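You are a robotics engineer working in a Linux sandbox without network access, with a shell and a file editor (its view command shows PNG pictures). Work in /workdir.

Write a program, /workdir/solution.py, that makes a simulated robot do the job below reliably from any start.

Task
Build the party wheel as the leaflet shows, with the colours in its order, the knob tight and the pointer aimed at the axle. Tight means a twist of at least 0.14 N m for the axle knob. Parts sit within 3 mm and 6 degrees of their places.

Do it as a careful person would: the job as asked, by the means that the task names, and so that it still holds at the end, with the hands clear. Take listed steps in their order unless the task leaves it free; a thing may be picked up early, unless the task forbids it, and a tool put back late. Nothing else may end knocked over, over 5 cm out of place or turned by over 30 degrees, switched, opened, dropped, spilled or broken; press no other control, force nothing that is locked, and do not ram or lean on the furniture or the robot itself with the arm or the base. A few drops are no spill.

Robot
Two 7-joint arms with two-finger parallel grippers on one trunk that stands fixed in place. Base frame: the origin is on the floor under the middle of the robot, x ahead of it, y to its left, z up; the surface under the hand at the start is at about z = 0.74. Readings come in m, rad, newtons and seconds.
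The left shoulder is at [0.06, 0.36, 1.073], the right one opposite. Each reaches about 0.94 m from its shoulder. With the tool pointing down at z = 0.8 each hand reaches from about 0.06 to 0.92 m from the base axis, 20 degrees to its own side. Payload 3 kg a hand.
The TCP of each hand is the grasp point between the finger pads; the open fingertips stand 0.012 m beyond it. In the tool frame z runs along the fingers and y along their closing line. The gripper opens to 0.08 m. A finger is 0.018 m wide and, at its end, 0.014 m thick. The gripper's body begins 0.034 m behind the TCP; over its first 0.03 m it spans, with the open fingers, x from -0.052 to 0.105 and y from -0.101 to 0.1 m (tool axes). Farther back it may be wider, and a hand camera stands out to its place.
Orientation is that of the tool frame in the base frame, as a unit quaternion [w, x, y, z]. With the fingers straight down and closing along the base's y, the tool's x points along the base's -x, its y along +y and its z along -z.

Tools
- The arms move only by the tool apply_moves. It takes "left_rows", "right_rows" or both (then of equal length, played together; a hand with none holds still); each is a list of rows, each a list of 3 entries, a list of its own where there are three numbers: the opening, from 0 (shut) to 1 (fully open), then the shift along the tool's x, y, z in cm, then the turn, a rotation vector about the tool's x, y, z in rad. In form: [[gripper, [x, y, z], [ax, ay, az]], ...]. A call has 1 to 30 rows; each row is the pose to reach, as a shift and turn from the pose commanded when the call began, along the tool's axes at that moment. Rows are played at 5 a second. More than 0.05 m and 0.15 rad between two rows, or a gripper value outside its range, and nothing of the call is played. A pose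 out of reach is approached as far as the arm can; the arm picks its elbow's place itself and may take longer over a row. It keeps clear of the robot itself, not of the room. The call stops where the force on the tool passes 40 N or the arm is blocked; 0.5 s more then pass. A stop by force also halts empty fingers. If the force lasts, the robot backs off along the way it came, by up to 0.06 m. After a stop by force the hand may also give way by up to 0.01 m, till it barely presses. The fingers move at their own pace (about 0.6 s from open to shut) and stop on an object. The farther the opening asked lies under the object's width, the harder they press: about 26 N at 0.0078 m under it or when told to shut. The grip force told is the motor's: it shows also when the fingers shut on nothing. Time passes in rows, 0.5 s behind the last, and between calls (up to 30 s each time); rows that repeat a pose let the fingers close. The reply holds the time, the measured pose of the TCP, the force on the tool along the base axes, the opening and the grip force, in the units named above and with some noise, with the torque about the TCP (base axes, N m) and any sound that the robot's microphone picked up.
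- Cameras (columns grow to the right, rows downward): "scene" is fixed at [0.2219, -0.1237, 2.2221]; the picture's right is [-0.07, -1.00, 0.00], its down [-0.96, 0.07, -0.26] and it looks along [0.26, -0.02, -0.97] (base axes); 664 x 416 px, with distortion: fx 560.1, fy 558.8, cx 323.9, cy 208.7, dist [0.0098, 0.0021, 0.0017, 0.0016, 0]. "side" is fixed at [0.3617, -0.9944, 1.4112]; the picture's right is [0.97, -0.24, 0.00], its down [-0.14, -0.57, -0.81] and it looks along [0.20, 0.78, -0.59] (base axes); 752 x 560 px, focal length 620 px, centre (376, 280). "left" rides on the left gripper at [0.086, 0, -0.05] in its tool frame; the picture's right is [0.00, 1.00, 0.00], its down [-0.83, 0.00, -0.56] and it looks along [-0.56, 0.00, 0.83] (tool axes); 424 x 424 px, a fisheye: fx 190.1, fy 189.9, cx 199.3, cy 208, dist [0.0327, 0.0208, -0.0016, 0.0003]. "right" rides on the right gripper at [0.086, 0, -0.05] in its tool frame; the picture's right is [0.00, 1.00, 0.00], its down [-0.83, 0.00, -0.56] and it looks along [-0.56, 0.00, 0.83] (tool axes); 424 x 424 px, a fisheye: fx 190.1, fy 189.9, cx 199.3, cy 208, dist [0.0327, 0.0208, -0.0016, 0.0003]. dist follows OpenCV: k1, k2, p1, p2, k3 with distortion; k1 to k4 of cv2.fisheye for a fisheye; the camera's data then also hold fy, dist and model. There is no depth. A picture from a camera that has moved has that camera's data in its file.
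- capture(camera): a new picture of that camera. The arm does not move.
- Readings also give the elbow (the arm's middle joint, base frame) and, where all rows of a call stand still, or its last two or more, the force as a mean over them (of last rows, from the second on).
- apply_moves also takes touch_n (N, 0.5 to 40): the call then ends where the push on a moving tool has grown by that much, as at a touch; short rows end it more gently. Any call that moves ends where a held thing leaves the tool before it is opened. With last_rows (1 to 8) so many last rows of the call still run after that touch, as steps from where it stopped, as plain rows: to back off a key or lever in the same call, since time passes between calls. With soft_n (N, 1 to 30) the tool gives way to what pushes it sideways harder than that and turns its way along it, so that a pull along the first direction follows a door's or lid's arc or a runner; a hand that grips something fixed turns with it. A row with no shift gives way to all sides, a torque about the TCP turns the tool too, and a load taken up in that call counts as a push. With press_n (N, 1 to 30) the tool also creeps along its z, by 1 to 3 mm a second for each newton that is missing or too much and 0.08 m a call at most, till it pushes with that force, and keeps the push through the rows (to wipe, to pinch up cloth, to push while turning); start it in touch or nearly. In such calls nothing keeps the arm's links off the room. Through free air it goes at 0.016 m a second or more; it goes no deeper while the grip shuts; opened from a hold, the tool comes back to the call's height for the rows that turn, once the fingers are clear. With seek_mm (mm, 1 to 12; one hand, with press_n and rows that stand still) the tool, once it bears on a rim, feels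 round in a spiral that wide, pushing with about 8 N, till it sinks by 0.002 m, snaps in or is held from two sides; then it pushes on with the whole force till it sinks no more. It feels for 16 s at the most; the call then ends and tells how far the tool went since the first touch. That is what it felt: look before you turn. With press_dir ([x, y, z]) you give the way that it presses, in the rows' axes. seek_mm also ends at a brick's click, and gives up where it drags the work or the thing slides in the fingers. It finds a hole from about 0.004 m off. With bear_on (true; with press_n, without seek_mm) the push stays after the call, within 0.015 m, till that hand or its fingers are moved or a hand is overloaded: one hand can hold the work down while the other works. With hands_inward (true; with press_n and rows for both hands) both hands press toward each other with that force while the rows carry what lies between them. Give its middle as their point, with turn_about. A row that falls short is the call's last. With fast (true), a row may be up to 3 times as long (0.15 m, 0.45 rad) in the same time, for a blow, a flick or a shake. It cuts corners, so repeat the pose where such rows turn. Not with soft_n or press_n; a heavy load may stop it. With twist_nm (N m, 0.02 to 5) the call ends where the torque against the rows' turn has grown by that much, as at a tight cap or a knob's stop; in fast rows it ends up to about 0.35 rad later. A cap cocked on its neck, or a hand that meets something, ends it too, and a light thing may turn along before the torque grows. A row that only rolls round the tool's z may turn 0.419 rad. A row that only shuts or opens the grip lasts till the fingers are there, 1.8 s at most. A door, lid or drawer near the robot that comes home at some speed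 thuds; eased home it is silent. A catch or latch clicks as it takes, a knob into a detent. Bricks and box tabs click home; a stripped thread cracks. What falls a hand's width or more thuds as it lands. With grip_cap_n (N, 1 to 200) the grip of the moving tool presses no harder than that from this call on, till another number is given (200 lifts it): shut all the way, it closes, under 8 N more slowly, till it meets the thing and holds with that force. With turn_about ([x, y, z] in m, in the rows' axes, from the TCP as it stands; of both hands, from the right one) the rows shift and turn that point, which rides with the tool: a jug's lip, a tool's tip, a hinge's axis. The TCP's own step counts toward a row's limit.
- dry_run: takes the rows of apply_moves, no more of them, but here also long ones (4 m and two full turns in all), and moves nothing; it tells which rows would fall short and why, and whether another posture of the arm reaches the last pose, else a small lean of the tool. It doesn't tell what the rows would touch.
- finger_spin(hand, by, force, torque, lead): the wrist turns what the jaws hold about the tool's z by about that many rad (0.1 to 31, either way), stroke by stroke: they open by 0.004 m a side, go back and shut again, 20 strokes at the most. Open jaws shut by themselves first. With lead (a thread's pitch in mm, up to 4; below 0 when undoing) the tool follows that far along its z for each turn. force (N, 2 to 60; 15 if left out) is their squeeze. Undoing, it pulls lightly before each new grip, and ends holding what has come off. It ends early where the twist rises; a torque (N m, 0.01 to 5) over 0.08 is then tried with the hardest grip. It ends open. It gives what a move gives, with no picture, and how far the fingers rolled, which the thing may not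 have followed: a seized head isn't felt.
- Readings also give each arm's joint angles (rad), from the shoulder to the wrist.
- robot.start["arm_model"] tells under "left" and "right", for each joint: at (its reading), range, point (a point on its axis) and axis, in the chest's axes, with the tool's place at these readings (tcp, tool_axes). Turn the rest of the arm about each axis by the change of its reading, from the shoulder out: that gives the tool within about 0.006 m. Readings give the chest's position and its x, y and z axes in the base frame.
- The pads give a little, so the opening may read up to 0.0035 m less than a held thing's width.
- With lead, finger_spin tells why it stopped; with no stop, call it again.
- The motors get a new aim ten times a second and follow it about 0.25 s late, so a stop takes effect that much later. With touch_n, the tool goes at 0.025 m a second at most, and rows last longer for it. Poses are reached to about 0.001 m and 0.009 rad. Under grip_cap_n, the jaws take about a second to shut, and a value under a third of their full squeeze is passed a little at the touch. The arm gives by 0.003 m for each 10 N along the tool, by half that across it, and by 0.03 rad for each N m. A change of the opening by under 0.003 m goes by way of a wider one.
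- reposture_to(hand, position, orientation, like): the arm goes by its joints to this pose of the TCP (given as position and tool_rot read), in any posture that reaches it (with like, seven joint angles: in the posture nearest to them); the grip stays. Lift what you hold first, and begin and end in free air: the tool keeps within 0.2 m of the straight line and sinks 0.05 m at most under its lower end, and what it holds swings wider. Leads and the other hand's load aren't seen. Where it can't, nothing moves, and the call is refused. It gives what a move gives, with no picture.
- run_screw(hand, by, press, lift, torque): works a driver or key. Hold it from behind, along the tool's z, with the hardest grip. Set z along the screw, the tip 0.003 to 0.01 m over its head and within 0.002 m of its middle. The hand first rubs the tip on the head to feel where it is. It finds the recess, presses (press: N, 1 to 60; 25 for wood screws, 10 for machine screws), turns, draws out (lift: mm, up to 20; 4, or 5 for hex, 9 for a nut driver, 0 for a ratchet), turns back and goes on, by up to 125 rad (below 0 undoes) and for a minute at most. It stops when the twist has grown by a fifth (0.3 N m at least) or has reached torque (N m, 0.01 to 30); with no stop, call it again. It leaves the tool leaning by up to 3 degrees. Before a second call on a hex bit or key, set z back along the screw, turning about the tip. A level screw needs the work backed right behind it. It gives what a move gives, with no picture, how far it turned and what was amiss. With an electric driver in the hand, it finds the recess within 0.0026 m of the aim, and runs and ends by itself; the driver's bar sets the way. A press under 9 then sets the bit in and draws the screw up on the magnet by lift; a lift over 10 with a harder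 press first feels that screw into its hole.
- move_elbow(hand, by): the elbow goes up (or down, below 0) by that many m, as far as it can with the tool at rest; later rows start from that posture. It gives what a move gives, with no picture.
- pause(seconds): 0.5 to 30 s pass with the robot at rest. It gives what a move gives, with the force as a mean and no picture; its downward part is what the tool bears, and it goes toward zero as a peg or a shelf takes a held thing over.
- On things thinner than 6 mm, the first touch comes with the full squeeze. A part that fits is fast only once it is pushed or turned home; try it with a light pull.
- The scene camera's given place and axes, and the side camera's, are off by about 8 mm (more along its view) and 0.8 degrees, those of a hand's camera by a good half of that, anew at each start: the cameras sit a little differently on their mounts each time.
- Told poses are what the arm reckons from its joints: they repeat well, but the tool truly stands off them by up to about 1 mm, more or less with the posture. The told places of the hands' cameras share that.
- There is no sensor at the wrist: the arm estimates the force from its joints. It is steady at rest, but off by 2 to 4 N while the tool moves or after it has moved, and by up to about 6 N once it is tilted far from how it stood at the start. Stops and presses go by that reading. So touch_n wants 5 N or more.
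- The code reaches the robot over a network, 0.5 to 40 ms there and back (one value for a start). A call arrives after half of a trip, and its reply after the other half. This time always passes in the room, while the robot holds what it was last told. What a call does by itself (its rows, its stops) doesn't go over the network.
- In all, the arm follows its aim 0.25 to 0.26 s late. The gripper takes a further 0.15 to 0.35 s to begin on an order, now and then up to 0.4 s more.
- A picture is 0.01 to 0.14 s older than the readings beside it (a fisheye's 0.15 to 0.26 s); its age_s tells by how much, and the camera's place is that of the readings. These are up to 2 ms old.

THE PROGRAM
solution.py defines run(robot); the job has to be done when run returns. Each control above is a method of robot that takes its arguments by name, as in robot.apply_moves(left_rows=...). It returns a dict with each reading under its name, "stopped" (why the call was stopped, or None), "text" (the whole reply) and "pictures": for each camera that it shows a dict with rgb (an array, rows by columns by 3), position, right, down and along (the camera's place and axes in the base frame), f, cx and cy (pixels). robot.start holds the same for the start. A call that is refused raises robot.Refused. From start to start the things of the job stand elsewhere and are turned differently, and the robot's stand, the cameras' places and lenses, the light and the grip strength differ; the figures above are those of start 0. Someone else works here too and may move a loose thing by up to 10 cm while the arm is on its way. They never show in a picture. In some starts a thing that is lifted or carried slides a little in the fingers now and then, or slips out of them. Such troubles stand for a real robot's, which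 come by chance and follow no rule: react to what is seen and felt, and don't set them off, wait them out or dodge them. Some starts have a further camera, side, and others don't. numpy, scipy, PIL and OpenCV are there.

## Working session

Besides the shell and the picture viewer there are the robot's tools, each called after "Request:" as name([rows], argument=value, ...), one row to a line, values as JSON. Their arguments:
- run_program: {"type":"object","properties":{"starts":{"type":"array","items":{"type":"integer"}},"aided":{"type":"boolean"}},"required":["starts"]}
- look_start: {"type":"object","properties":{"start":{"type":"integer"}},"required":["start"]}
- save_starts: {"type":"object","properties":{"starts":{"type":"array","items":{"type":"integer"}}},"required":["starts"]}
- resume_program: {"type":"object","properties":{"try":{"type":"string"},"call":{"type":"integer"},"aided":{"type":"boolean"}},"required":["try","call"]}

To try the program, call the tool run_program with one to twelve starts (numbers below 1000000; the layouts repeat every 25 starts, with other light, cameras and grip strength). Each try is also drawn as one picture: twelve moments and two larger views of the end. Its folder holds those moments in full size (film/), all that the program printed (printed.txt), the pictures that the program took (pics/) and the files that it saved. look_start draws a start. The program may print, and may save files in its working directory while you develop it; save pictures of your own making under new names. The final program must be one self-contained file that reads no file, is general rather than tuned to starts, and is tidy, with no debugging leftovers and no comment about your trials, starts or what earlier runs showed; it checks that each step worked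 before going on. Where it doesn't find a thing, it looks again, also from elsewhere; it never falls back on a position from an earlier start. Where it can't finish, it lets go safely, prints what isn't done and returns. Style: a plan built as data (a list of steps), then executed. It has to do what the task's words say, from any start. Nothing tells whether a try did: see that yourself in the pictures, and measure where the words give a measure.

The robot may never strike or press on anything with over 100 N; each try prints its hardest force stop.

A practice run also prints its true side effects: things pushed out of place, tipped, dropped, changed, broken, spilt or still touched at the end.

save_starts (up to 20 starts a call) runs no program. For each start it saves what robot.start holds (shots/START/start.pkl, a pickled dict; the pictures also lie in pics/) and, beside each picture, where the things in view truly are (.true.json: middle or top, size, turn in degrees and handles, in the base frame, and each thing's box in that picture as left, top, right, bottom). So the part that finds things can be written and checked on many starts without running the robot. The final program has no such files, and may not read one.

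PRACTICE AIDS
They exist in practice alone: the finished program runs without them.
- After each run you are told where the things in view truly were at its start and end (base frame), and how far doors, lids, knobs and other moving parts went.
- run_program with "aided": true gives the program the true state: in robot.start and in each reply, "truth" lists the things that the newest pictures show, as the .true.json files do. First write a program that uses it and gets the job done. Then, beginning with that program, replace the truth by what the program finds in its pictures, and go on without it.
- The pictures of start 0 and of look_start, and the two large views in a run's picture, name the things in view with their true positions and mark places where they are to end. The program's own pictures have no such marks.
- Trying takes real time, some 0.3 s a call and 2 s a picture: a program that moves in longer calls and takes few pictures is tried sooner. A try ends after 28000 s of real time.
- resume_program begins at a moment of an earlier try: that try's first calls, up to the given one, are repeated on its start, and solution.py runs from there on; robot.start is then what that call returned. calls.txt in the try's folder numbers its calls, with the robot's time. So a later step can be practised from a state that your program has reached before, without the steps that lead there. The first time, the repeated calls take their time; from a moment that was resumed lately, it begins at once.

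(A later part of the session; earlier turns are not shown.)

```bash
cd /workdir && cat src/a_geom.py src/a_hand.py src/a_parts.py
```

```text
import itertools
import time
from dataclasses import dataclass, replace
from functools import cached_property, partial

import cv2
import numpy as np
from scipy import ndimage
from scipy.optimize import linear_sum_assignment
from scipy.spatial import ConvexHull
from scipy.spatial.transform import Rotation

MM = 0.001
UP = np.array([0.0, 0.0, 1.0])
TABLE_Z = 0.74


# ---------------------------------------------------------------- poses

def pose(position=(0, 0, 0), turn=(0, 0, 0)):
    """A 4 x 4 pose from a position and a rotation vector."""
    T = np.eye(4)
    T[:3, :3] = cv2.Rodrigues(np.asarray(turn, float))[0]
    T[:3, 3] = position
    return T


def shift(x=0.0, y=0.0, z=0.0):
    return pose((x, y, z))


def spin(angle):
    return pose(turn=(0, 0, angle))


def pitch(angle):
    return pose(turn=(0, angle, 0))


def inv(T):
    return np.linalg.inv(T)


def moved(T, points):
    return np.asarray(points) @ T[:3, :3].T + T[:3, 3]


def turn_of(T):
    return Rotation.from_matrix(T[:3, :3]).as_rotvec()


def yaw_of(T):
    return float(np.arctan2(T[1, 0], T[0, 0]))


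def tilt_of(T):
    return float(np.arccos(np.clip(T[2, 2], -1, 1)))


def wrap(angle, period=2 * np.pi):
    return (angle + period / 2) % period - period / 2


def unit(v):
    return v / (np.linalg.norm(v, axis=-1, keepdims=True) + 1e-12)


def apart(A, B):
    """The distance between two poses as seen from above."""
    return float(np.linalg.norm(A[:2, 3] - B[:2, 3]))


# ---------------------------------------------------------------- shapes

def along_edges(starts, ends, spacing):
    """Evenly spaced points on segments, with the index of each point's segment."""
    counts = np.maximum(1, np.round(np.linalg.norm(ends - starts, axis=1) / spacing)).astype(int)
    index = np.repeat(np.arange(len(counts)), counts)
    share = np.concatenate([(np.arange(n) + 0.5) / n for n in counts])
    return starts[index] + share[:, None] * (ends - starts)[index], index


def areas(triangles):
    return np.linalg.norm(np.cross(triangles[:, 1] - triangles[:, 0], triangles[:, 2] - triangles[:, 0]), axis=1) / 2


class Solid:
    """A convex body, given by its corners in mm."""

    def __init__(self, corners, weight=1.0, creases=0.5):
        corners = np.asarray(corners, float) * MM
        hull = ConvexHull(corners)
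        self.corners = corners[hull.vertices]
        self.planes = hull.equations[np.unique(hull.equations.round(5), axis=0, return_index=True)[1]]
        self.weight, self.creases = weight, creases
        self.middle = np.average(corners[hull.simplices].mean(1), axis=0, weights=areas(corners[hull.simplices]))
        self.radius = np.linalg.norm(self.corners - self.middle, axis=1).max()
        face, k = np.nonzero(hull.neighbors > np.arange(len(hull.neighbors))[:, None])
        one, other = hull.equations[face, :3], hull.equations[hull.neighbors[face, k], :3]
        bent = (one * other).sum(1) < 1 - 1e-6
        self.edges = (corners[hull.simplices[face, (k + 1) % 3]][bent],
                      corners[hull.simplices[face, (k + 2) % 3]][bent], one[bent], other[bent])

    def hides(self, points, eye):
        """Which of the points lie behind this body, seen from the eye."""
        rays = eye - points
        near = np.linalg.norm(np.cross(self.middle - points, unit(rays)), axis=1) < self.radius
        height = points[near] @ self.planes[:, :3].T + self.planes[:, 3] + 0.15 * MM
        rate = rays[near] @ self.planes[:, :3].T + 1e-12
        enter = np.where(rate < 0, -height / rate, 0).max(1, initial=0)
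        leave = np.where(rate > 0, -height / rate, 1).min(1, initial=1)
        near[near] = enter < leave
        return near

    def distance(self, points):
        """A lower bound of the points' distance from the body, negative inside it."""
        return (points @ self.planes[:, :3].T + self.planes[:, 3]).max(-1)


def circle(radius, sides=32, at=(0, 0)):
    angles = np.arange(sides) * 2 * np.pi / sides
    return np.c_[np.cos(angles), np.sin(angles)] * radius + at


def oblong(length, width, at=(0, 0)):
    return np.array([(1, 1), (-1, 1), (-1, -1), (1, -1)]) * (length / 2, width / 2) + at


def level(outline, z):
    return np.c_[outline, np.full(len(outline), z)]


def prism(outline, low, high, **kind):
    return Solid(np.r_[level(outline, low), level(outline, high)], **kind)


def lathe(profile, at=(0, 0), sides=32, **kind):
    return Solid(np.concatenate([level(circle(r, sides, at), z) for r, z in profile]), **kind)


class Model:
    """Convex bodies, and closed lines (such as the rims of holes) on their upper faces."""

    def __init__(self, solids, lines=(), spacing=1.0):
        self.solids = solids
        self.corners = np.concatenate([s.corners for s in solids])
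        groups = [(*s.edges, s.weight, s.creases) for s in solids]
        for line in lines:
            up = np.tile(UP, (len(line), 1))
            groups.append((line * MM, np.roll(line, 1, 0) * MM, up, up, 1.0, None))
        columns = []
        for starts, ends, one, other, weight, creases in groups:
            points, i = along_edges(starts, ends, spacing * MM)
            sharp = np.ones(len(i)) if creases is None else ((one * other).sum(1)[i] < 0.75) * creases
            columns.append((points, unit(ends - starts)[i], one[i], other[i],
                            np.full(len(i), weight), sharp * weight))
        (self.points, self.tangents, self.one, self.other,
         self.rim_weight, self.crease_weight) = map(np.concatenate, zip(*columns))

    def hides(self, points, eye):
        return np.any([s.hides(points, eye) for s in self.solids], axis=0)

    def distance(self, points):
        return np.min([s.distance(points) for s in self.solids], axis=0)

    @cached_property
    def cloud(self):
        """The corners, and points a few mm apart on the edges."""
        points = np.r_[self.corners, self.points]
        return points[np.unique(np.round(points / (3 * MM)), axis=0, return_index=True)[1]]

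    def outline(self, eye, most):
        """Points on the edges that show from the eye, their tangents and their weights."""
        rays = eye - self.points
        one, other = (self.one * rays).sum(1) > 0, (self.other * rays).sum(1) > 0
        weight = np.where(one != other, self.rim_weight, (one & other) * self.crease_weight)
        i = np.flatnonzero(weight)
        i = i[np.random.default_rng(0).permutation(len(i))[:2 * most]]
        i = i[~self.hides(self.points[i], eye)][:most]
        return self.points[i], self.tangents[i], weight[i]


# ---------------------------------------------------------------- the hand

def slab(side_view, half_depth, **kind):
    """A body of the hand from its (y, z) outline in the tool frame."""
    return Solid([(x, y, z) for x in (-half_depth, half_depth) for y, z in side_view], **kind)


NOMINAL_MOUNT = shift(0.086, 0, -0.0513) @ pitch(-0.5974) @ spin(np.pi / 2)
FINGER = Model([slab([(0, 9.2), (8.8, 9.2), (0, -6.3), (8.8, -6.3)], 8.75, creases=0),
                slab([(8.8, 9.2), (13.8, 9.2), (8.8, -6.3), (13.8, -6.3)], 8.75, creases=0),
                slab([(7.3, -6.3), (15, -6.3), (17.3, -22), (25.3, -22)], 8.75, creases=0),
                slab([(11.5, -22.5), (25.3, -22.5), (11.5, -33), (25.3, -33)], 8.75, weight=0)], spacing=0.6)
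FINGER_TIP, FINGER_HALF = 12.3 * MM, 9 * MM
FINGER_BULK = Model([slab([(0, 12.3), (14.5, 12.3), (0, -7), (15, -7)], 9),
                     slab([(7, -7), (15, -7), (11, -34), (26, -22), (26, -34)], 10)], spacing=10)
PALM = Model([Solid(np.r_[level(oblong(40, 202), -34), level(oblong(66, 206), -100)]),
              prism(oblong(33, 100, (-36, 0)), -100, -45),
              Solid(np.r_[level(oblong(38, 40, (87, 0)), -42), level(oblong(38, 40, (87, 0)), -85),
                          level(oblong(10, 16, (30, 0)), -105)]),
              prism(oblong(100, 206), -150, -100)], spacing=10)
WRIST = Model([prism(np.r_[circle(62, 8), circle(55, 8, (88, 0))], -275, -145)], spacing=15)


def finger_poses(width):
    return [np.diag([1, side, 1, 1.0]) @ shift(y=width / 2) for side in (1, -1)]


# ---------------------------------------------------------------- the parts (mm, z up from each one's foot)

def rounded_board(length, width, height, radius):
    rings = []
    for angle in np.radians([0, 30, 60, 90]):
        bulge, rise = radius * np.cos(angle), radius * np.sin(angle)
        outline = (oblong(length - 2 * radius, width - 2 * radius)[:, None] + circle(bulge, 12)).reshape(-1, 2)
        rings += [level(outline, radius - rise), level(outline, height - radius + rise)]
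    return Solid(np.concatenate(rings).round(6), weight=0.6)


SIXTHS = [spin(k * np.pi / 3) for k in range(6)]
AXLE_X, SOCKET_X, BUSH_RADIUS, POCKET_RADIUS = -30.6, 96.2, 91.7, 48.5
BUSHES = circle(BUSH_RADIUS, 6)
WEDGE_ARC = np.radians(np.linspace(-28, 28, 9))

PLINTH = Model([rounded_board(229.6, 148.8, 18, 3), prism(oblong(24.1, 24.1, (SOCKET_X, 0)), 18, 32, creases=1),
                lathe([(4.8, 18), (4.8, 72)], (AXLE_X, 0), 16, weight=0.5),
                lathe([(3, 72), (3, 80)], (AXLE_X, 0), 16, weight=0.5)],
               [level(oblong(10.3, 10.3, (SOCKET_X, 0)), 32)], spacing=1.5)
RING = Model([lathe([(19.9, 0), (19.9, 10)], creases=1)], [level(circle(5.25), 10)])
DISC = Model([lathe([(99.8, 0), (99.8, 9)], sides=96, creases=0.3), lathe([(16, 9), (16, 36)], creases=0.7),
              *[lathe([(6.8, 9), (6.8, 21)], at, 16, creases=0.7) for at in BUSHES]],
             [level(circle(5.2), 36), *[level(circle(4, 16, at), 21) for at in BUSHES]], spacing=2)
WEDGE = Model([prism(np.r_[np.c_[78.8 * np.cos(WEDGE_ARC) - POCKET_RADIUS, 78.8 * np.sin(WEDGE_ARC)],
                           [(-30.3, 7.7), (-30.3, -7.7)]], 0, 7),
               prism(oblong(18.3, 8.8, (-2, 0)), 7, 21.7, weight=0.6, creases=0.7)])
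PEG = Model([lathe([(5.8, 11), (5.8, 27), (5, 30), (2.9, 32), (0.2, 32.7)], sides=16, creases=0),
             lathe([(2.8, 0), (2.8, 11)], sides=12, creases=0)], spacing=0.7)
WASHER = Model([lathe([(19, 0), (19, 8)], creases=1)], [level(circle(5.4), 8)])
KNOB = Model([lathe([(14.7, 4), (14.7, 17.2), (11, 19.6), (5, 21.3)], creases=0),
              lathe([(7, 0), (7, 4)], weight=0)])
POST = Model([prism(oblong(15.4, 15.4), 12, 58, creases=1), prism(oblong(7.8, 7.8), 58, 70, creases=1),
              prism(oblong(9.8, 9.8), 0, 12, creases=1)])
STAND = Model([prism(oblong(40.1, 40.1), 0, 17.4, creases=1)])
POINTER = Model([prism(np.array([(-23, 10), (-23, -10), (8.3, 10), (8.3, -10), (45.4, 0)]), 0, 10, creases=0.2)],
                [level(oblong(8.3, 8.3), 10)])
RACK = Model([prism(oblong(32, 236), 0, 19, creases=0.7)])
PAGE = shift(z=3 * MM) @ pitch(np.radians(30))
LEAFLET = Model([prism(oblong(40, 420, (20, 0)), 0, 3, weight=0), prism(oblong(190, 420, (95, 0)), 0, 3, weight=0),
                 Solid(moved(pitch(np.radians(30)), np.r_[level(oblong(2, 420, (1, 0)), 0), level(oblong(2, 420, (1, 0)), 298)])
                       + (0, 0, 3), creases=0)], spacing=4)
```

```bash
cd /workdir && cat src/b_view.py src/c_arm.py
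```

```text
# ---------------------------------------------------------------- pictures

TINTS = np.array([[0.33, 0.34, 0.33], [1.0, -1.0, 0.0], [0.0, 0.8, -0.8]], np.float32)


TABLE_RGB = np.array([0.55, 0.435, 0.335], np.float32)


@dataclass(frozen=True)
class Colour:
    """Ranges of hue (degrees), saturation and value, under a light that gives the table TABLE_RGB."""
    hue: tuple = (0, 360)
    saturation: tuple = (0, 1)
    value: tuple = (0, 9)

    def holds(self, hsv):
        hue, saturation, value = np.moveaxis(hsv, -1, 0)
        return (((hue - self.hue[0]) % 360 <= self.hue[1] - self.hue[0])
                & (saturation >= self.saturation[0]) & (saturation <= self.saturation[1])
                & (value >= self.value[0]) & (value <= self.value[1]))


TABLE_COLOUR = Colour((22, 34), (0.27, 0.58), (0.3, 0.85))


def to_hsv(rgb):
    return cv2.cvtColor(rgb, cv2.COLOR_RGB2HSV)


def sample(image, pixels):
    """The image's values at an array of (column, row) places."""
    flat = np.asarray(pixels, np.float32).reshape(-1, 2)
    padded = np.resize(flat, (max(1, -(-len(flat) // 1024)), 1024, 2))
    values = cv2.remap(image, padded, None, cv2.INTER_LINEAR, borderMode=cv2.BORDER_REPLICATE)
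    return values.reshape(-1, *image.shape[2:])[:len(flat)].reshape(pixels.shape[:-1] + image.shape[2:])


class View:
    """A hand camera's picture. `tool` is the hand's pose, `mount` the camera's pose on the hand."""

    def __init__(self, picture, width, mount):
        told = np.eye(4)
        told[:3] = np.array([picture[k] for k in ("right", "down", "along", "position")]).T
        told[:3, :3] = Rotation.from_matrix(told[:3, :3]).as_matrix()
        self.tool, self.mount, self.width = told @ inv(NOMINAL_MOUNT), mount, width
        self.focus = np.array([picture["f"], picture.get("fy", picture["f"])])
        self.centre = np.array([picture["cx"], picture["cy"]])
        self.bend = np.r_[np.asarray(picture.get("dist", np.zeros(4)))[3::-1], 1.0]
        self.rgb = np.asarray(picture["rgb"], np.float32)
        tints = cv2.GaussianBlur(self.rgb @ TINTS.T, (0, 0), 0.6)
        self.slopes = [cv2.Sobel(tints, -1, dx, 1 - dx, scale=1 / 8) for dx in (1, 0)]
        across, down = self.slopes
        self.tensor = np.dstack([(across * across).sum(2), (across * down).sum(2), (down * down).sum(2)])
        self.grain = float(np.sqrt(np.median((self.tensor[..., 0] + self.tensor[..., 2])[40:260, 80:320])))

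    @property
    def camera(self):
        return self.tool @ self.mount

    def lens(self, points):
        """The pixels of points that are given in the camera's frame."""
        aside = np.hypot(points[..., 0], points[..., 1]) + 1e-12
        angle = np.minimum(np.arctan2(aside, points[..., 2]), 1.5)
        return self.centre + self.focus * points[..., :2] * (angle * np.polyval(self.bend, angle ** 2) / aside)[..., None]

    def pixels(self, points):
        return self.lens(moved(inv(self.camera), points))

    def covers(self, points):
        """Which points of the camera's frame are in the lens's field, clear of the hand's body."""
        rays = unit(points)
        return (rays[..., 2] > 0.55) & (rays[..., 1] < 0.74 * rays[..., 2])

    def fingers(self):
        """The two fingers with their poses in the base frame."""
        return [(FINGER, self.tool @ T) for T in finger_poses(self.width)]

    @cached_property
    def balanced(self):
        """The picture under a light that gives the table its usual colour."""
        points = moved(inv(self.camera), (grid(0.28, 0.008) + (0.58, self.tool[1, 3], TABLE_Z)).clip(None, (1, 0.42, 1)))
        colours = sample(self.rgb, self.lens(points[self.covers(points)]))
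        brown = colours[Colour((12, 42), (0.36, 0.7)).holds(to_hsv(colours[None])[0])] if len(colours) else colours
        table = np.median(brown, axis=0) if len(brown) > 50 else 255 * TABLE_RGB
        return cv2.GaussianBlur(self.rgb, (0, 0), 0.7) * TABLE_RGB / table

    @cached_property
    def bare(self):
        """An image that is 1 where the bare table shows."""
        return TABLE_COLOUR.holds(to_hsv(self.balanced)).astype(np.float32)

    @cached_property
    def hsv(self):
        """The picture's hue, saturation and value, with the shade on the table evened out."""
        sums = cv2.blur(cv2.blur(np.dstack([self.balanced * self.bare[..., None], self.bare]), (45, 45)), (45, 45))
        local = (sums[..., :3] + 0.1 * TABLE_RGB) / (sums[..., 3:] + 0.1)
        return to_hsv(self.balanced * TABLE_RGB / local)

    def mask(self, bodies):
        """An image that is 0 where one of these bodies shows and 1 elsewhere."""
        mask = np.ones(self.rgb.shape[:2], np.float32)
        for model, T in bodies:
            for solid in model.solids:
                corners = moved(inv(self.camera) @ T, solid.corners)
                if (corners[:, 2] > 0).any():
                    cv2.fillConvexPoly(mask, cv2.convexHull(self.lens(corners).astype(np.int32)), 0)
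        return cv2.erode(mask, np.ones((3, 3)))

    @cached_property
    def past_fingers(self):
        return self.mask(self.fingers())

    def detail(self, points):
        """How finely level ground at these points shows, in pixels a square millimetre, and the points' pixels."""
        inside = moved(inv(self.camera), points)
        pixels, distance = self.lens(inside), np.linalg.norm(inside, axis=-1)
        detail = (self.focus[0] * MM) ** 2 * np.maximum(self.camera[2, 3] - points[..., 2], 0) / distance ** 3
        return detail * self.covers(inside) * sample(self.past_fingers, pixels), pixels


class Sight:
    """The edges of a model as they should show in a view; `T` leads from the model to the camera."""

    def __init__(self, view, model, T, screens=(), most=250):
        self.view = view
        eye = inv(T)[:3, 3]
        points, tangents, weight = model.outline(eye, most)
        seen = view.covers(moved(T, points))
        for screen, S in screens:
            into = inv(S) @ T
            seen &= ~screen.hides(moved(into, points), moved(into, eye))
        self.share = seen.mean() if len(seen) else 0.0
        self.points, self.tangents, self.weight = points[seen], tangents[seen], weight[seen]

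    def lines(self, T):
        """The pixels of the edge points and the edges' normals there."""
        at = self.view.lens(moved(T, self.points))
        way = unit(self.view.lens(moved(T, self.points + 0.1 * MM * self.tangents)) - at)
        return at, way[:, ::-1] * (1, -1)

    def support(self, at, normals):
        """How well edges at these pixels agree with the picture: 0 for not at all, 1 at best."""
        xx, xy, yy = np.moveaxis(sample(self.view.tensor, at), -1, 0)
        across = np.maximum(0, xx * normals[:, 0] ** 2 + 2 * xy * normals[:, 0] * normals[:, 1] + yy * normals[:, 1] ** 2)
        lengthwise = np.maximum(0, xx + yy - across)
        agreement = (np.sqrt(across) - np.sqrt(lengthwise)) / (np.sqrt(xx + yy) + 2 * self.view.grain + 1)
        return agreement @ self.weight / (self.weight.sum() + 1e-9)

    def match(self, T, reach):
        """For each edge point, the nearby edge of the picture: its pixel, normal and weight."""
        at, normals = self.lines(T)
        steps = np.arange(-reach - 0.5, reach + 0.51, 0.5)
        slope = 0
        for aside in (-0.8, 0, 0.8):
            places = (at + aside * normals[:, ::-1] * (1, -1))[:, None] + steps[:, None] * normals[:, None]
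            slope = slope + sum(sample(s, places) * normals[:, None, k, None] for k, s in enumerate(self.view.slopes))
        power = np.linalg.norm(slope, axis=2) / 3
        before, peak, after = power[:, :-2], power[:, 1:-1], power[:, 2:]
        merit = peak * ((peak >= before) & (peak > after)) * np.exp(-(steps[1:-1] / reach) ** 2)
        best = np.arange(len(at)), merit.argmax(1)
        rows, k = best
        low, high = power[rows, np.maximum(k - 1, 0)], power[rows, np.minimum(k + 3, len(steps) - 1)]
        centre = (before[best] - after[best] + 2 * (low - high)) / 10
        curve = (2 * (low + high) - before[best] - after[best] - 2 * peak[best]) / 7
        offset = steps[k + 1] + 0.5 * np.clip(centre / np.minimum(curve, -1e-3), -1, 1)
        strength = merit[best] ** 2 / (merit[best] ** 2 + (3 * self.view.grain + 1) ** 2)
        return at + offset[:, None] * normals, normals, self.weight * strength


def adjust(scene, spread, reaches=(4, 2.5, 1.5, 1.5)):
    """Fit numbers x (zero give or take `spread`) so that the models' edges meet the pictures' edges.

    scene(x) lists (view, model, pose in the camera, screens). Returns x and each entry's support.
    """
    spread = np.asarray(spread, float)
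    x = np.zeros(len(spread))
    for reach in reaches:
        entries = scene(x)
        sights = [Sight(*entry) for entry in entries]
        matches = [s.match(entry[2], reach) for s, entry in zip(sights, entries)]
        weight = np.concatenate([m[2] for m in matches])

        def misses(y):
            return np.concatenate([((s.view.lens(moved(entry[2], s.points)) - at) * normals).sum(1)
                                   for s, entry, (at, normals, _) in zip(sights, scene(y), matches)])

        miss = misses(x)
        J = np.array([(misses(x + d) - miss) / 1e-3 for d in np.diag(spread) * 1e-3]).T
        step = np.zeros(len(x))
        for _ in range(6):
            W = J.T * weight / (1 + ((miss + J @ step) / (0.25 * reach)) ** 2)
            step = -np.linalg.solve(W @ J + np.eye(len(x)), W @ miss + x / spread)
        x = x + step * spread
    return x, [s.support(*s.lines(entry[2])) for s, entry in zip(sights, scene(x))]


def grid(reach, step, axes=2):
    """Offsets on a level grid (or one in space) within a reach."""
    ticks = np.arange(-(reach // step), reach // step + 1) * step
    offsets = np.array(list(itertools.product(ticks, ticks, ticks if axes == 3 else [0.0])))
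    return offsets[np.linalg.norm(offsets, axis=1) <= reach + 1e-9]


def search(view, model, T, offsets, screens=()):
    """The support that the picture gives to the model at pose T moved by each offset, and the share in sight."""
    to_camera = inv(view.camera)
    sight = Sight(view, model, to_camera @ T, [(m, to_camera @ S) for m, S in screens], most=80)
    if len(sight.points) < 8:
        return np.zeros(len(offsets)), 0.0
    points = moved(to_camera @ T, sight.points) + (offsets @ to_camera[:3, :3].T)[:, None]
    return sight.support(view.lens(points), sight.lines(to_camera @ T)[1]), sight.share


# ---------------------------------------------------------------- the arms

DOWN = np.diag([-1.0, 1.0, -1.0, 1.0])
FULL_WIDTH = 0.08
ARM_LENGTH, WRIST_OFFSET, WRIST_TO_TOOL = 0.7194, 0.088, 0.207
ROLL_RANGE = (-1.8, 3.35)
PICTURE_AGE = 0.35


class Trouble(Exception):
    """A step did not go as it should."""


class Hand:
    """One arm with its gripper and its camera."""

    def __init__(self, robot, readings, name):
        self.robot, self.readings, self.name = robot, readings, name
        self.side = 1 if name == "left" else -1
        self.shoulder = np.asarray(robot.start["chest position"]) + robot.start["arm_model"][name]["point"][0]
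        self.mount = NOMINAL_MOUNT
        self.offset = np.zeros(3)
        self.opening = FULL_WIDTH

    def reading(self, what):
        return np.asarray(self.readings[f"{self.name}_{what}"], float)

    @property
    def width(self):
        return float(self.reading("width"))

    @property
    def tool(self):
        w, x, y, z = self.reading("tool_rot")
        return pose(self.reading("position") + self.offset, Rotation.from_quat([x, y, z, w]).as_rotvec())

    def call(self, control, **arguments):
        try:
            reply = getattr(self.robot, control)(**arguments)
        except self.robot.Refused as refusal:
            raise Trouble(f"{control} was refused: {refusal}") from refusal
        self.readings.update(reply)
        return reply

    def look(self):
        time.sleep(PICTURE_AGE)
        picture = self.call("capture", camera=self.name)["pictures"][self.name]
        view = View(picture, self.width, self.mount)
        self.offset = view.tool[:3, 3] - self.reading("position")
        return view

    def bearing(self, position):
        return np.arctan2(position[1] - self.shoulder[1], position[0] - self.shoulder[0])

    def split(self, T):
        """A tool pose as position, lean (a level rotation vector) and the wrist's roll."""
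        lean = unit(np.array([T[1, 2], -T[0, 2], 0])) * np.arccos(np.clip(-T[2, 2], -1, 1))
        roll = self.side * (self.bearing(T[:3, 3]) - yaw_of(pose(turn=-lean) @ T @ DOWN))
        middle = sum(ROLL_RANGE) / 2
        return np.array([*T[:3, 3], *lean[:2], middle + wrap(roll - middle)])

    def join(self, q):
        return pose(q[:3], (q[3], q[4], 0)) @ spin(self.bearing(q) - self.side * q[5]) @ DOWN

    def slack(self, T):
        """How much farther the arm could stretch in this pose; negative where it can't get there."""
        reach = T[:3, 3] - WRIST_TO_TOOL * T[:3, 2] - self.shoulder
        lengthwise = reach @ T[:3, 2]
        sideways = np.linalg.norm(reach - lengthwise * T[:3, 2]) - WRIST_OFFSET
        return ARM_LENGTH - float(np.hypot(lengthwise, sideways))

    def body(self, T):
        """The palm and the wrist, whose bulk lies toward the shoulder."""
        back = (self.shoulder - T[:3, 3]) * (1, 1, 0) @ T[:3, :3]
        return [(PALM, T), (WRIST, T @ spin(np.arctan2(back[1], back[0])))]

    @staticmethod
    def fingers(T, opening):
        return [(FINGER_BULK, T @ F) for F in finger_poses(opening)]

    def route(self, stations, stride=0.045, swing=0.14):
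        """Poses a row apart that lead through the stations, without winding up the wrist."""
        here, poses = self.split(self.tool), []
        for station in stations:
            there = self.split(station)
            line = here + (there - here) * np.linspace(0, 1, 21)[:, None]
            yaws = np.array([self.bearing(q) - self.side * q[5] for q in line])
            turn = np.linalg.norm(there[3:5] - here[3:5]) + 20 * np.abs(np.diff(yaws)).max()
            count = int(max(np.linalg.norm(there[:3] - here[:3]) / stride, turn / swing)) + 1
            poses += [self.join(here + (there - here) * (k + 1) / count) for k in range(count)]
            here = there
        return poses

    def rows(self, poses):
        steps = inv(self.tool) @ np.array(poses)
        return {f"{self.name}_rows": [[self.opening / FULL_WIDTH, (100 * S[:3, 3]).tolist(), turn_of(S).tolist()]
                                      for S in steps]}

    def reaches(self, *stations):
        return "fall short" not in self.call("dry_run", **self.rows(self.route(stations, 0.3, 1.0)[-30:]))["text"]

    def play(self, poses, **options):
        """Play the poses as rows; returns why the arm stopped early, or None."""
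        for part in np.array_split(np.array(poses), -(-len(poses) // 30)):
            stopped = self.call("apply_moves", **self.rows(part), **options)["stopped"]
            if stopped:
                return stopped
        return None

    def move(self, *stations, stride=0.045):
        poses = self.route(stations, stride)
        stopped = self.play(poses + poses[-1:])
        if stopped:
            raise Trouble(f"the {self.name} arm stopped: {stopped}")

    def feel(self, goal, force, stride=0.002):
        """Move slowly until the goal or a touch; returns how far short of the goal's height the tool is."""
        self.play(self.route([goal], stride), touch_n=force)
        return self.tool[2, 3] - goal[2, 3]

    def grip(self, opening):
        self.opening = opening
        self.play([self.tool])
```

```bash
cd /workdir && cat src/d_find.py src/e_world.py
```

```text
# ---------------------------------------------------------------- finding things

WORK_AREA = np.array([(0.27, -0.88), (1.05, 0.6)])
BRASS = (Colour((28, 70), (0.6, 1), (0.15, 9)), Colour((35, 70), (0.15, 1), (0.5, 9)))
WOOD = (Colour((29.8, 38), (0.44, 0.76), (0.28, 1)),)
BLACK = (Colour(saturation=(0, 0.42), value=(0, 0.3)), Colour(saturation=(0, 0.2), value=(0, 0.42)))
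WEDGE_COLOURS = {"red": (Colour((-12, 15), (0.22, 1), (0.33, 9)),),
                 "orange": (Colour((16, 27), (0.5, 1), (0.45, 9)), Colour((16, 31), (0.36, 1), (0.7, 9))),
                 "yellow": (Colour((42, 58), (0.35, 1), (0.42, 9)),),
                 "green": (Colour((110, 155), (0.18, 1), (0.3, 9)),),
                 "blue": (Colour((205, 235), (0.18, 1), (0.25, 9)),),
                 "purple": (Colour((255, 300), (0.14, 1), (0.25, 9)),)}


@dataclass(eq=False)
class Kind:
    """What a thing looks like. `rests` are the ways it can lie, each with the range of turns that look different."""
    model: Model
    colours: tuple
    rests: list

    def coloured(self, hsv):
        return np.any([colour.holds(hsv) for colour in self.colours], axis=0)

    def turns(self, T):
        """The range of turns that look different when the thing lies as in this pose."""
        return min(self.rests, key=lambda rest: abs(tilt_of(rest[0]) - tilt_of(T)))[1]


def upright(turns, first=0):
    return [(spin(np.radians(first)), np.radians(turns))]


def lying(half_width, middle):
    return [(shift(z=half_width * MM) @ pitch(np.pi / 2) @ shift(z=-middle * MM), 2 * np.pi)]


KINDS = {
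    "leaflet": Kind(LEAFLET, (Colour(saturation=(0, 0.2), value=(0.4, 9)),), upright(90, first=-45)),
    "plinth": Kind(PLINTH, (Colour((95, 155), (0.12, 1), (0.12, 0.65)),), upright(360)),
    "disc": Kind(DISC, (Colour((15, 100), (0, 0.3), (0.45, 9)),), upright(60)),
    "rack": Kind(RACK, WOOD, upright(180)),
    **{f"{name} wedge": Kind(WEDGE, colours, upright(360)) for name, colours in WEDGE_COLOURS.items()},
    "stand": Kind(STAND, WOOD, upright(90)),
    "pointer": Kind(POINTER, BLACK, upright(360)),
    "knob": Kind(KNOB, BLACK, upright(0)),
    "washer": Kind(WASHER, (Colour(saturation=(0, 0.26), value=(0.25, 9)),), upright(0)),
    "ring": Kind(RING, BRASS, upright(0)),
    "post": Kind(POST, WOOD, upright(90) + lying(7.7, 35)),
    "peg": Kind(PEG, BRASS, upright(0) + lying(5.8, 19)),
}


def centre_of(model, T):
    return moved(T, model.solids[0].middle)


def radius_of(model, T):
    """How far a model's main body spreads, seen from above."""
    return np.linalg.norm((moved(T, model.solids[0].corners) - centre_of(model, T))[:, :2], axis=1).max()


def proposals(kind, rest, views, masks, area, floor):
    """Poses, best first, at which the pictures show a patch of the kind's colour and footprint on the table."""
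    middle, radius = centre_of(kind.model, rest), radius_of(kind.model, rest)
    body = moved(rest, kind.model.solids[0].corners) - middle
    cell = max(2 * MM, radius / 20)
    xs, ys = (np.arange(low - radius, high + radius, cell) for low, high in area.T)
    ground = np.dstack([*np.meshgrid(xs, ys), np.full((len(ys), len(xs)), floor + middle[2])])
    total, weight = 0, 0.03
    for view, mask in zip(views, masks):
        detail, pixels = view.detail(ground)
        detail = (detail * sample(mask, pixels))[..., None]
        layers = np.dstack([kind.coloured(view.hsv), view.bare, np.ones_like(view.bare)])
        total, weight = total + detail * sample(layers, pixels), weight + detail
    coloured, bare, seen = cv2.split((total / weight).astype(np.float32))
    half = int(radius / cell) + 4
    yaws = np.arange(0, max(kind.turns(rest), 0.01) - 1e-6, np.radians(7.5))
    scores = []
    for yaw in yaws:
        inner = np.zeros((2 * half + 1,) * 2, np.float32)
        outline = moved(spin(yaw), body)[:, :2] / cell + half
        cv2.fillConvexPoly(inner, cv2.convexHull((outline * 16).astype(np.int32)), 1, shift=4)
        outer = cv2.dilate(inner, np.ones((7, 7))) - cv2.dilate(inner, np.ones((3, 3)))
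        scores.append(cv2.filter2D(coloured, -1, inner / inner.sum() - 0.9 * outer / outer.sum()))
    best, turn = np.max(scores, axis=0), np.argmax(scores, axis=0)
    if floor == TABLE_Z and radius < 0.08:
        window = (2 * half + 15,) * 2
        best *= cv2.blur(bare, window) > 0.55 * cv2.blur(seen, window)
    peaks = np.argwhere((best == ndimage.maximum_filter(best, 7)) & (best > max(0.08, 0.25 * best.max())))
    return [shift(xs[i], ys[j], floor) @ spin(yaws[turn[j, i]]) @ shift(-middle[0], -middle[1]) @ rest
            for j, i in peaks[np.argsort(-best[tuple(peaks.T)])]]


def best_views(model, T, views, count=3):
    """The views that show a model best, with a weight for each."""
    corners = moved(T, model.corners[::max(1, len(model.corners) // 24)])
    details = np.array([view.detail(corners)[0].mean() for view in views])
    order = [i for i in np.argsort(-details)[:count] if details[i] > max(0.02, 0.25 * details.max())]
    return [views[i] for i in order], np.sqrt(details[order])


def fit(model, T, views, screens, spread, reaches=(4, 2.5, 1.5, 1.5), frame=None):
    """Refine a pose by the edges; `spread` is the doubt of a shift and a turn, at the model's middle or in a frame."""
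    middle, spread = pose(centre_of(model, T)) if frame is None else frame, np.asarray(spread, float)
    cameras = [inv(view.camera) for view in views]
    hiding = [[(m, C @ S) for m, S in view.fingers() + list(screens)] for view, C in zip(views, cameras)]

    def posed(x):
        full = np.zeros(6)
        full[spread > 0] = x
        return middle @ pose(full[:3], full[3:]) @ inv(middle) @ T

    x, supports = adjust(lambda x: [(view, model, C @ posed(x), H) for view, C, H in zip(views, cameras, hiding)],
                         spread[spread > 0], reaches)
    return posed(x), np.array(supports)


def sweep(model, T, views, weights, screens, offsets, yaws=(0,), pivot=None):
    """Of a pose turned by each yaw and shifted by each offset, the one that the edges bear out best."""
    middle, tried = pose(centre_of(model, T) if pivot is None else pivot), []
    for yaw in yaws:
        turned = middle @ spin(yaw) @ inv(middle) @ T
        found = [search(view, model, turned, offsets, view.fingers() + screens) for view in views]
        support = sum(weight * share * support for weight, (support, share) in zip(weights, found))
        tried.append((support.max(), pose(offsets[support.argmax()]) @ turned))
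    return max(tried, key=lambda t: t[0])[1]


def colour_share(kind, T, view, screens):
    """The share of the thing's main body, as far as it is in sight, that shows in its colour."""
    body = kind.model.solids[0]
    picks = np.random.default_rng(0).integers(len(body.corners), size=(3, 80))
    points = moved(T, body.middle + 0.9 * (body.corners[picks].mean(0) - body.middle))
    detail, pixels = view.detail(points)
    seen = detail > 0
    for model, S in screens:
        seen &= ~model.hides(moved(inv(S), points), moved(inv(S), view.camera[:3, 3]))
    return ((kind.coloured(sample(view.hsv, pixels)) & seen).sum() + 1) / (seen.sum() + 1)


@dataclass
class Finding:
    """A pose, how well edges and colour bear it out (0 to 1), and how well the place was in sight."""
    pose: np.ndarray
    score: float = 0.0
    sight: float = 0.0


def examine(kind, T, views, screens, doubt=None):
    """Look for a thing within `doubt` of a pose, on the same level; with no doubt given, the pose is a rough guess."""
    model, radius, turns = kind.model, radius_of(kind.model, T), kind.turns(T)
    views, weights = best_views(model, T, views)
    if not views:
        return Finding(T)
    if doubt is None:
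        doubt, step = max(9 * MM, radius / 7), min(0.2, max(0.04, 4 * MM / radius))
        yaws = np.arange(-turns / 2, turns / 2 + 1e-6, step)
        T = sweep(model, T, views[:2], weights, screens, grid(doubt, doubt / 6), yaws)
        if radius > 0.08:
            T = fit(model, T, views, screens, (doubt, doubt, 0, 0, 0, 0.05), (8, 6, 4, 2.5))[0]
            slides = np.arange(-radius, radius, 1.5 * MM)[:, None] / 2
            T = sweep(model, T, views, weights, screens, np.r_[slides * T[:3, 0], slides * T[:3, 1]])
        doubt = 3 * MM
    swing = min(0.2, doubt / radius) if turns else 0
    T = sweep(model, T, views, weights, screens, grid(doubt, max(MM, doubt / 7)), sorted({-swing, 0, swing}))
    T, supports = fit(model, T, views, screens, (doubt, doubt, 0, 0, 0, swing), (3, 2, 1.5, 1.5))
    colours = [colour_share(kind, T, view, screens) for view in views]
    shares = np.array([search(view, model, T, np.zeros((1, 3)), view.fingers() + screens)[1] for view in views])
    sight = weights * shares + 1e-9
    score = np.average(supports, weights=sight) * min(1.0, np.average(colours, weights=sight) / 0.35)
    return Finding(T, score * min(1.0, 3 * shares.max()), sight.max())


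def mount_by_fingers(views):
    """Where a camera sits on its hand, from where the fingers show. The views are told of it."""
    view, offsets = views[0], grid(16 * MM, 1.5 * MM, axes=3)
    support = sum(search(view, model, T, offsets)[0] for model, T in view.fingers())
    rough = pose(-offsets[support.argmax()] @ view.tool[:3, :3]) @ view.mount
    x, _ = adjust(lambda x: [(view, FINGER, inv(pose(x) @ rough) @ F, ()) for F in finger_poses(view.width)], [2 * MM] * 3)
    for view in views:
        view.mount = pose(x) @ rough
    return view.mount


def mount_by_landmarks(views, things):
    """A camera's place and turn on its hand, from the fingers and from large things seen in several views."""
    shown = [(view, k) for view in views for k, thing in enumerate(things)
             if examine(thing.kind, thing.pose, [view], [], 4 * MM).score > 0.3]

    def scene(x):
        mount = views[0].mount @ pose(x[:3], x[3:6])
        poses = [shift(*y[:2]) @ thing.pose @ spin(y[2]) for thing, y in zip(things, x[6:].reshape(-1, 3))]
        fingers = [(FINGER, inv(mount) @ F) for F in finger_poses(views[0].width)]
        return ([(view, model, F, ()) for view in views[:2] for model, F in fingers]
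                + [(view, things[k].model, inv(view.tool @ mount) @ poses[k], fingers) for view, k in shown])

    x, _ = adjust(scene, [2 * MM] * 3 + [0.008] * 3 + [3 * MM, 3 * MM, 0.03] * len(things))
    return views[0].mount @ pose(x[:3], x[3:6])


# ---------------------------------------------------------------- what is where

TRACE, FOUND, SURE = 0.07, 0.2, 0.3
IN_SIGHT = 0.3
SEARCH_ORDER = (("plinth", "disc"), ("leaflet", "rack"),
                ("stand", "pointer", "knob", "washer", "ring", *(f"{name} wedge" for name in WEDGE_COLOURS)),
                ("post", "peg"))
POST_IN_STAND = shift(z=5 * MM)


def around(T, reach):
    return np.clip([T[:2, 3] - reach, T[:2, 3] + reach], *WORK_AREA)


@dataclass(eq=False)
class Thing:
    """A thing's `place` is its pose in the frame of its `base`, which is None for a thing that lies loose."""
    name: str
    kind: Kind
    place: np.ndarray = None
    base: "Thing" = None
    lost: bool = True
    held: bool = False
    fitted: bool = False

    @property
    def pose(self):
        return self.place if self.base is None else self.base.pose @ self.place

    @pose.setter
    def pose(self, T):
        self.place = T if self.base is None else inv(self.base.pose) @ T

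    @property
    def model(self):
        return self.kind.model

    def settle(self, T, base=None):
        self.base, self.lost, self.held = base, False, False
        self.pose = T


class World:
    """All things on the table, as last seen."""

    def __init__(self):
        self.things = [Thing(name, kind) for name, kind in KINDS.items() for _ in range(6 if name == "peg" else 1)]

    def __getitem__(self, name):
        return next(thing for thing in self.things if thing.name == name)

    def bodies(self, near=None, but=None):
        """The models and poses of the things that stand somewhere: all, or those near a pose."""
        return [(thing.model, thing.pose) for thing in self.things if not (thing.lost or thing.held or thing is but)
                and (near is None or apart(near, thing.pose) < 0.2 + thing.model.solids[0].radius)]

    def is_free(self, model, T):
        """Whether no known thing stands in this place."""
        points = np.array([centre_of(model, T)] * 2)
        points[1, 2] = moved(T, model.corners)[:, 2].min() + 2 * MM
        return all(m.distance(moved(inv(S), points)).min() > 1.5 * MM for m, S in self.bodies(T))

    def find(self, wanted, views, area=WORK_AREA, least=FOUND, screens=()):
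        """Search the views for lost things: the large ones first, and of these the surest first."""
        for names in SEARCH_ORDER:
            group = [thing for thing in wanted if thing.lost and thing.name in names]
            if self["post"] in group and self.find_post_in_stand(views):
                group.remove(self["post"])
            masks = [view.mask(self.bodies() + list(screens)) for view in views] if group else []
            findings = []
            for kind in dict.fromkeys(thing.kind for thing in group):
                count = sum(thing.kind is kind for thing in group)
                for rest, _ in kind.rests:
                    poses = (T for T in proposals(kind, rest, views, masks, area, TABLE_Z) if self.is_free(kind.model, T))
                    findings += [(kind, examine(kind, T, views, self.bodies(T) + list(screens)))
                                 for T in itertools.islice(poses, count + 3)]
            for kind, finding in sorted(findings, key=lambda f: -f[1].score):
                thing = next((thing for thing in group if thing.lost and thing.kind is kind), None)
                if thing and finding.score > least and self.is_free(kind.model, finding.pose):
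                    thing.settle(finding.pose)
                    thing.finding = finding

    def find_post_in_stand(self, views):
        post, stand = self["post"], self["stand"]
        if not stand.lost:
            T = stand.pose @ POST_IN_STAND
            post.finding = examine(post.kind, T, views, self.bodies(T), MM)
            if post.finding.score > 2 * TRACE:
                post.settle(T, stand)
        return not post.lost

    def track(self, view, exact=(), screens=()):
        """Check each thing in sight against a new view. Those in `exact` are measured anew even if they haven't moved."""
        scores = {}
        for thing in self.things:
            if thing.lost or thing.held or (thing.base is not None and thing.name != "disc"):
                continue
            doubt = 6 * MM if thing in exact else 3 * MM
            finding = examine(thing.kind, thing.pose, [view], self.bodies(thing.pose, thing) + list(screens), doubt)
            if finding.sight < (0.5 * IN_SIGHT if thing in exact else IN_SIGHT):
                continue
            scores[thing] = finding.score
            if finding.score < SURE and self.has_moved(thing, view, finding.score, screens):
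                continue
            if finding.score > FOUND and (thing in exact or apart(finding.pose, thing.pose) > 2.5 * MM):
                thing.pose = finding.pose
        return scores

    def has_moved(self, thing, view, score, screens):
        """Look for a better match near a thing that shows poorly; it counts as lost if there is no trace of it."""
        if self["disc"].fitted and thing.name in ("plinth", "disc"):
            return score < FOUND and self.find_wheel([view], screens, max(FOUND, score + 0.1))
        thing.lost = True
        self.find([thing], [view], around(thing.pose, 0.13), max(FOUND, score + 0.1), screens)
        if thing.lost and score > TRACE:
            thing.lost = False
            return False
        return True

    def find_wheel(self, views, screens, least):
        """Find the disc's rim near where it was, then the plinth's turn under it."""
        plinth, disc = self["plinth"], self["disc"]
        views, weights = best_views(DISC, disc.pose, views)
        if not views:
            return False
        before = plinth.pose
        centred = sweep(DISC, disc.pose, views, weights, list(screens), grid(0.12, 2 * MM))
        plinth.pose = centred @ inv(disc.pose) @ before
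        plinth.pose = sweep(PLINTH, plinth.pose, views, weights, [(DISC, centred), *screens], grid(2 * MM, MM),
                            np.radians(np.arange(-60, 60)), pivot=centred[:3, 3])
        finding = examine(disc.kind, disc.pose, views, self.bodies(disc.pose, disc) + list(screens), 6 * MM)
        if finding.score < least:
            plinth.pose = before
            return False
        disc.pose = finding.pose
        return True

    def colour_order(self, views):
        """The wedges' colours in the leaflet's view from above, anticlockwise from the pointer; None if unclear."""
        angles = np.radians(30 + 60 * np.arange(6)[:, None] + np.repeat([-12, 0, 12], 3))
        radii = np.tile([13, 18, 23], 3)
        spots = np.dstack([0 * angles, -117.5 - radii * np.cos(angles), 48 + radii * np.sin(angles)]) * MM
        spots = moved(self["leaflet"].pose @ PAGE, spots)
        votes, weight = np.zeros((6, 6)), 1e-9
        for view in views:
            detail, pixels = view.detail(spots)
            hue, saturation, _ = np.moveaxis(sample(view.hsv, pixels), -1, 0)
            for k, colours in enumerate(WEDGE_COLOURS.values()):
                likeness = np.exp(-(wrap(hue - np.mean(colours[0].hue), 360) / 20) ** 2) * (saturation > 0.25)
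                votes[:, k] += (detail * likeness).sum(1)
            weight = weight + detail.sum(1, keepdims=True)
        sectors, choices = linear_sum_assignment(-votes / weight)
        if (votes / weight)[sectors, choices].min() < 0.3:
            return None
        return [list(WEDGE_COLOURS)[k] for k in choices]
```

```bash
cd /workdir && cat src/f_plan.py src/h_run.py
```

```text
# ---------------------------------------------------------------- choosing grasps and ways

HOVER = shift(z=0.05)
PLAY = 0.014
LEANS = np.radians([0, 15, 25, 35, 45, -15, -25])
ROOM_LIMITS = np.array([1.1, 0.65])
ANY_TURN = [spin(np.radians(a)) for a in range(0, 360, 15)]


def all_round(width):
    return dict.fromkeys(range(0, 360, 15), width)


# For each part: the point between the pads, and its width for each turn of the hand (mm and degrees).
GRIPS = {RING: ((0, 0, 14.8), all_round(39.8)),
         DISC: ((0, 0, 28), all_round(32)),
         WEDGE: ((-2, 0, 21.7), {0: 9, 180: 9, 90: 18.3, 270: 18.3}),
         PEG: ((0, 0, 27), all_round(11.6)),
         WASHER: ((0, 0, 14.5), all_round(38)),
         KNOB: ((0, 0, 18), all_round(29.4)),
         POST: ((0, 0, 50), dict.fromkeys((0, 90, 180, 270), 15.4)),
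         POINTER: ((0, 0, 14.5), {0: 20, 180: 20})}


class Room:
    """What a hand and its load have to keep clear of."""

    def __init__(self, bodies):
        self.cloud = np.concatenate([np.zeros((0, 3))] + [moved(T, model.cloud) for model, T in bodies])
        self.large = [(model, inv(T), moved(T, model.corners)) for model, T in bodies
                      if model.solids[0].radius > 0.08]

    def clearance(self, bodies, table=True):
        gaps = [0.03]
        for model, T in bodies:
            corners = moved(T, model.corners)
            low, high = corners.min(0) - 0.03, corners.max(0) + 0.03
            near = self.cloud[((self.cloud > low) & (self.cloud < high)).all(1)]
            gaps.append(model.distance(moved(inv(T), near)).min(initial=1))
            gaps += [m.distance(moved(S, corners)).min() for m, S, bounds in self.large
                     if (bounds.max(0) > low).all() and (bounds.min(0) < high).all()]
            gaps.append((ROOM_LIMITS - corners[:, :2]).min())
            if table:
                gaps.append(corners[:, 2].min() - TABLE_Z)
        return min(gaps)

    def strain(self, hand, T, opening):
        """How awkward a pose is for a hand; infinite where it can't be taken."""
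        slack, roll = hand.slack(T), hand.split(T)[5]
        if slack < 0.012 or not ROLL_RANGE[0] < roll < ROLL_RANGE[1] or hand.side * T[1, 3] < -0.36:
            return np.inf
        outward = T[:2, 2] @ unit(T[:2, 3] - hand.shoulder[:2])
        body, fingers = self.clearance(hand.body(T)), self.clearance(hand.fingers(T, opening), table=False)
        if body < 3 * MM or fingers < 1.2 * MM or (T[2, 2] > -0.65 and outward > 0.4):
            return np.inf
        return (max(0, 1 - slack / 0.05) ** 2 * 2 + max(0, 1 - body / 0.02) ** 2 * 3 + max(0, 1 - fingers / 0.008) ** 2 * 2
                + ((roll - sum(ROLL_RANGE) / 2) / 2.5) ** 4 + 3 * max(0, -hand.side * T[1, 3] - 0.1)
                + 10 * slack * max(0, outward))

    def way(self, hand, goal, load=()):
        """Stations that lead a hand and its load to a goal past everything."""
        def clearance(T):
            return self.clearance(hand.body(T) + hand.fingers(T, hand.opening) + [(m, T @ S) for m, S in load])

        def raised(T, z, back):
            return shift(*(back * unit(hand.shoulder[:2] - T[:2, 3])), max(0, z - T[2, 3])) @ T

        start, ways = hand.tool, []
        wanted = min(0.02, clearance(start) - MM, clearance(goal) - MM)
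        top = max(start[2, 3], goal[2, 3])
        options = [[goal]] + [[raised(start, z, 0), raised(start, z, back), raised(goal, z, back), raised(goal, z, 0), goal]
                              for back in (0, 0.1) for z in (top, top + 0.04, top + 0.1)]
        for stations in options:
            stations = [T for T, after in zip(stations, stations[1:] + [None])
                        if after is None or not (np.allclose(T, after) or np.allclose(T, start))]
            poses = hand.route(stations, 0.02)
            if min(hand.slack(T) for T in poses) > min(0.005, hand.slack(start) - MM):
                ways.append((min(clearance(T) for T in poses), stations))
                if ways[-1][0] >= wanted:
                    break
        gap, stations = max(ways, key=lambda way: way[0], default=(-1, None))
        if gap < min(wanted, 5 * MM):
            raise Trouble(f"there is no clear way for the {hand.name} hand")
        return stations


@dataclass
class Grasp:
    """A hand's hold on a thing: `grip` is the tool's pose in the thing's frame."""
    thing: Thing
    hand: Hand
    grip: np.ndarray
    width: float
    cost: float
    relay: np.ndarray = None

    @property
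    def opening(self):
        return self.width + PLAY


def grasps(thing, T, hands, room):
    """The ways to take a thing that lies in this pose, easiest first."""
    point, widths = GRIPS[thing.model]
    point, floor = moved(T, np.array(point) * MM), moved(T, thing.model.corners)[:, 2].min()
    own, found = Room([(thing.model, T)]), []
    for (turn, width), lean in itertools.product(widths.items(), LEANS):
        closing = (T @ spin(np.radians(turn)))[:3, 1]
        if abs(closing[2]) > 0.2:
            continue
        depth = FINGER_TIP * np.cos(lean) + FINGER_HALF * abs(np.sin(lean))
        tool = (shift(point[0], point[1], depth + max(point[2] - FINGER_TIP, floor + 1.5 * MM))
                @ spin(np.arctan2(-closing[0], closing[1])) @ DOWN @ pitch(lean))
        if own.clearance([(PALM, tool)]) > 3 * MM:
            for hand in hands:
                cost = room.strain(hand, tool, width * MM + PLAY) + abs(lean) * (2 if lean > 0 else 3)
                found.append(Grasp(thing, hand, inv(T) @ tool, width * MM, cost + 0.3 * apart(hand.tool, tool)))
    return sorted((grasp for grasp in found if grasp.cost < np.inf), key=lambda grasp: grasp.cost)


class Goals:
    """The poses in which a thing may be put, and how awkward each is with a given grasp."""

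    def __init__(self, poses, room, straight=False):
        self.poses, self.room, self.straight, self.known = poses, room, straight, {}

    def ranked(self, grasp):
        """(cost, index) of the goals that can be reached, easiest first."""
        costs = []
        for tool in np.array(self.poses) @ grasp.grip:
            key = (grasp.hand.name, grasp.width, tuple(tool.round(4).ravel()))
                lean = np.arcsin(np.clip(tool[2, 0], -1, 1))
                self.known[key] = (np.inf if self.straight and abs(lean) > 0.1 else
                                   self.room.strain(grasp.hand, tool, grasp.opening) + abs(lean) * (1 if lean > 0 else 8))
            costs.append(self.known[key])
        return sorted((cost, i) for i, cost in enumerate(costs) if cost < np.inf)

    def transfers(self, picks, margin=1.0):
        """(cost, grasp, goal) for the easiest ways to bring a thing to one of the goals."""
        found = []
        for grasp in picks:
            if found and grasp.cost > min(cost for cost, _, _ in found) + margin:
                break
            found += [(grasp.cost + cost, grasp, self.poses[i]) for cost, i in self.ranked(grasp)[:2]]
        return sorted(found, key=lambda transfer: transfer[0])


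def free_spots(model, room, near, count):
    """Places on the open table for a thing, well clear of the others and not far from a pose."""
    spots = [shift(x, y, TABLE_Z) for x in np.arange(0.38, 0.76, 0.04) for y in np.arange(-0.5, 0.37, 0.04)]
    radius = radius_of(model, np.eye(4))
    gaps = [np.linalg.norm(room.cloud[:, :2] - T[:2, 3], axis=1).min(initial=1) - radius for T in spots]
    spots = [(apart(T, near) + 3 * max(0, 0.07 - gap), T) for T, gap in zip(spots, gaps)
             if gap > 0.025 and room.clearance([(model, T)], table=False) > 0.02]
    chosen = []
    for _, T in sorted(spots, key=lambda spot: spot[0]):
        if len(chosen) < count and all(apart(T, other) > 0.07 for other in chosen):
            chosen.append(T)
    return chosen


# ---------------------------------------------------------------- the plan

def build_plan(colour_order):
    """The leaflet's steps, in its order."""
    def on_axle(height, turns):
        return [shift(AXLE_X * MM, 0, height * MM) @ turn for turn in turns]

    def on_hub(height):
        return [shift(z=height * MM) @ turn for turn in ANY_TURN]

    pockets = {f"{colour} wedge": [sixth @ spin(np.pi / 6) @ shift(POCKET_RADIUS * MM, 0, 9 * MM)]
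               for colour, sixth in zip(colour_order, SIXTHS)}
    bushes = [sixth @ shift(BUSH_RADIUS * MM, 0, 9.5 * MM) @ turn for sixth in SIXTHS for turn in ANY_TURN]
    socket = [shift(SOCKET_X * MM, 0, 18 * MM) @ turn for turn in ANY_TURN[::6]]
    return [
        Step("ring onto the axle", "plinth", {"ring": on_axle(18, ANY_TURN)}, entry=63 * MM, let_go=20 * MM),
        Step("disc onto the axle", "plinth", {"disc": on_axle(28, SIXTHS)}, entry=53 * MM),
        Step("wedges into the disc", "disc", pockets, entry=7 * MM, dodge=3 * MM),
        Step("pegs into the rim", "disc", {"peg": bushes}, entry=11.5 * MM),
        Step("washer onto the axle", "disc", {"washer": on_hub(36)}, entry=17 * MM),
        Step("knob screwed tight", "disc", {"knob": on_hub(45)}, entry=8 * MM, thread=7 * MM),
        Step("post into the socket", "plinth", {"post": socket}, entry=14 * MM),
        Step("pointer onto the post", "plinth", {"pointer": [shift(SOCKET_X * MM, 0, 75.5 * MM) @ spin(np.pi)]},
             entry=12.5 * MM),
    ]


def run(robot):
    builder = Builder(robot)
    remaining = ["finding the parts", "all steps of the leaflet"]
    try:
        plan = build_plan(builder.get_ready())
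        for k, step in enumerate(plan):
            remaining = [later.title for later in plan[k:]]
            builder.carry_out(step)
        print("The party wheel is built.")
    except Trouble as trouble:
        print(f"Stopped: {trouble}. Not done: {'; '.join(remaining)}.")
    for act in (builder.recover, *(partial(builder.park, hand) for hand in builder.hands)):
        try:
            act()
        except Trouble as trouble:
            print(f"While clearing the hands: {trouble}")
```

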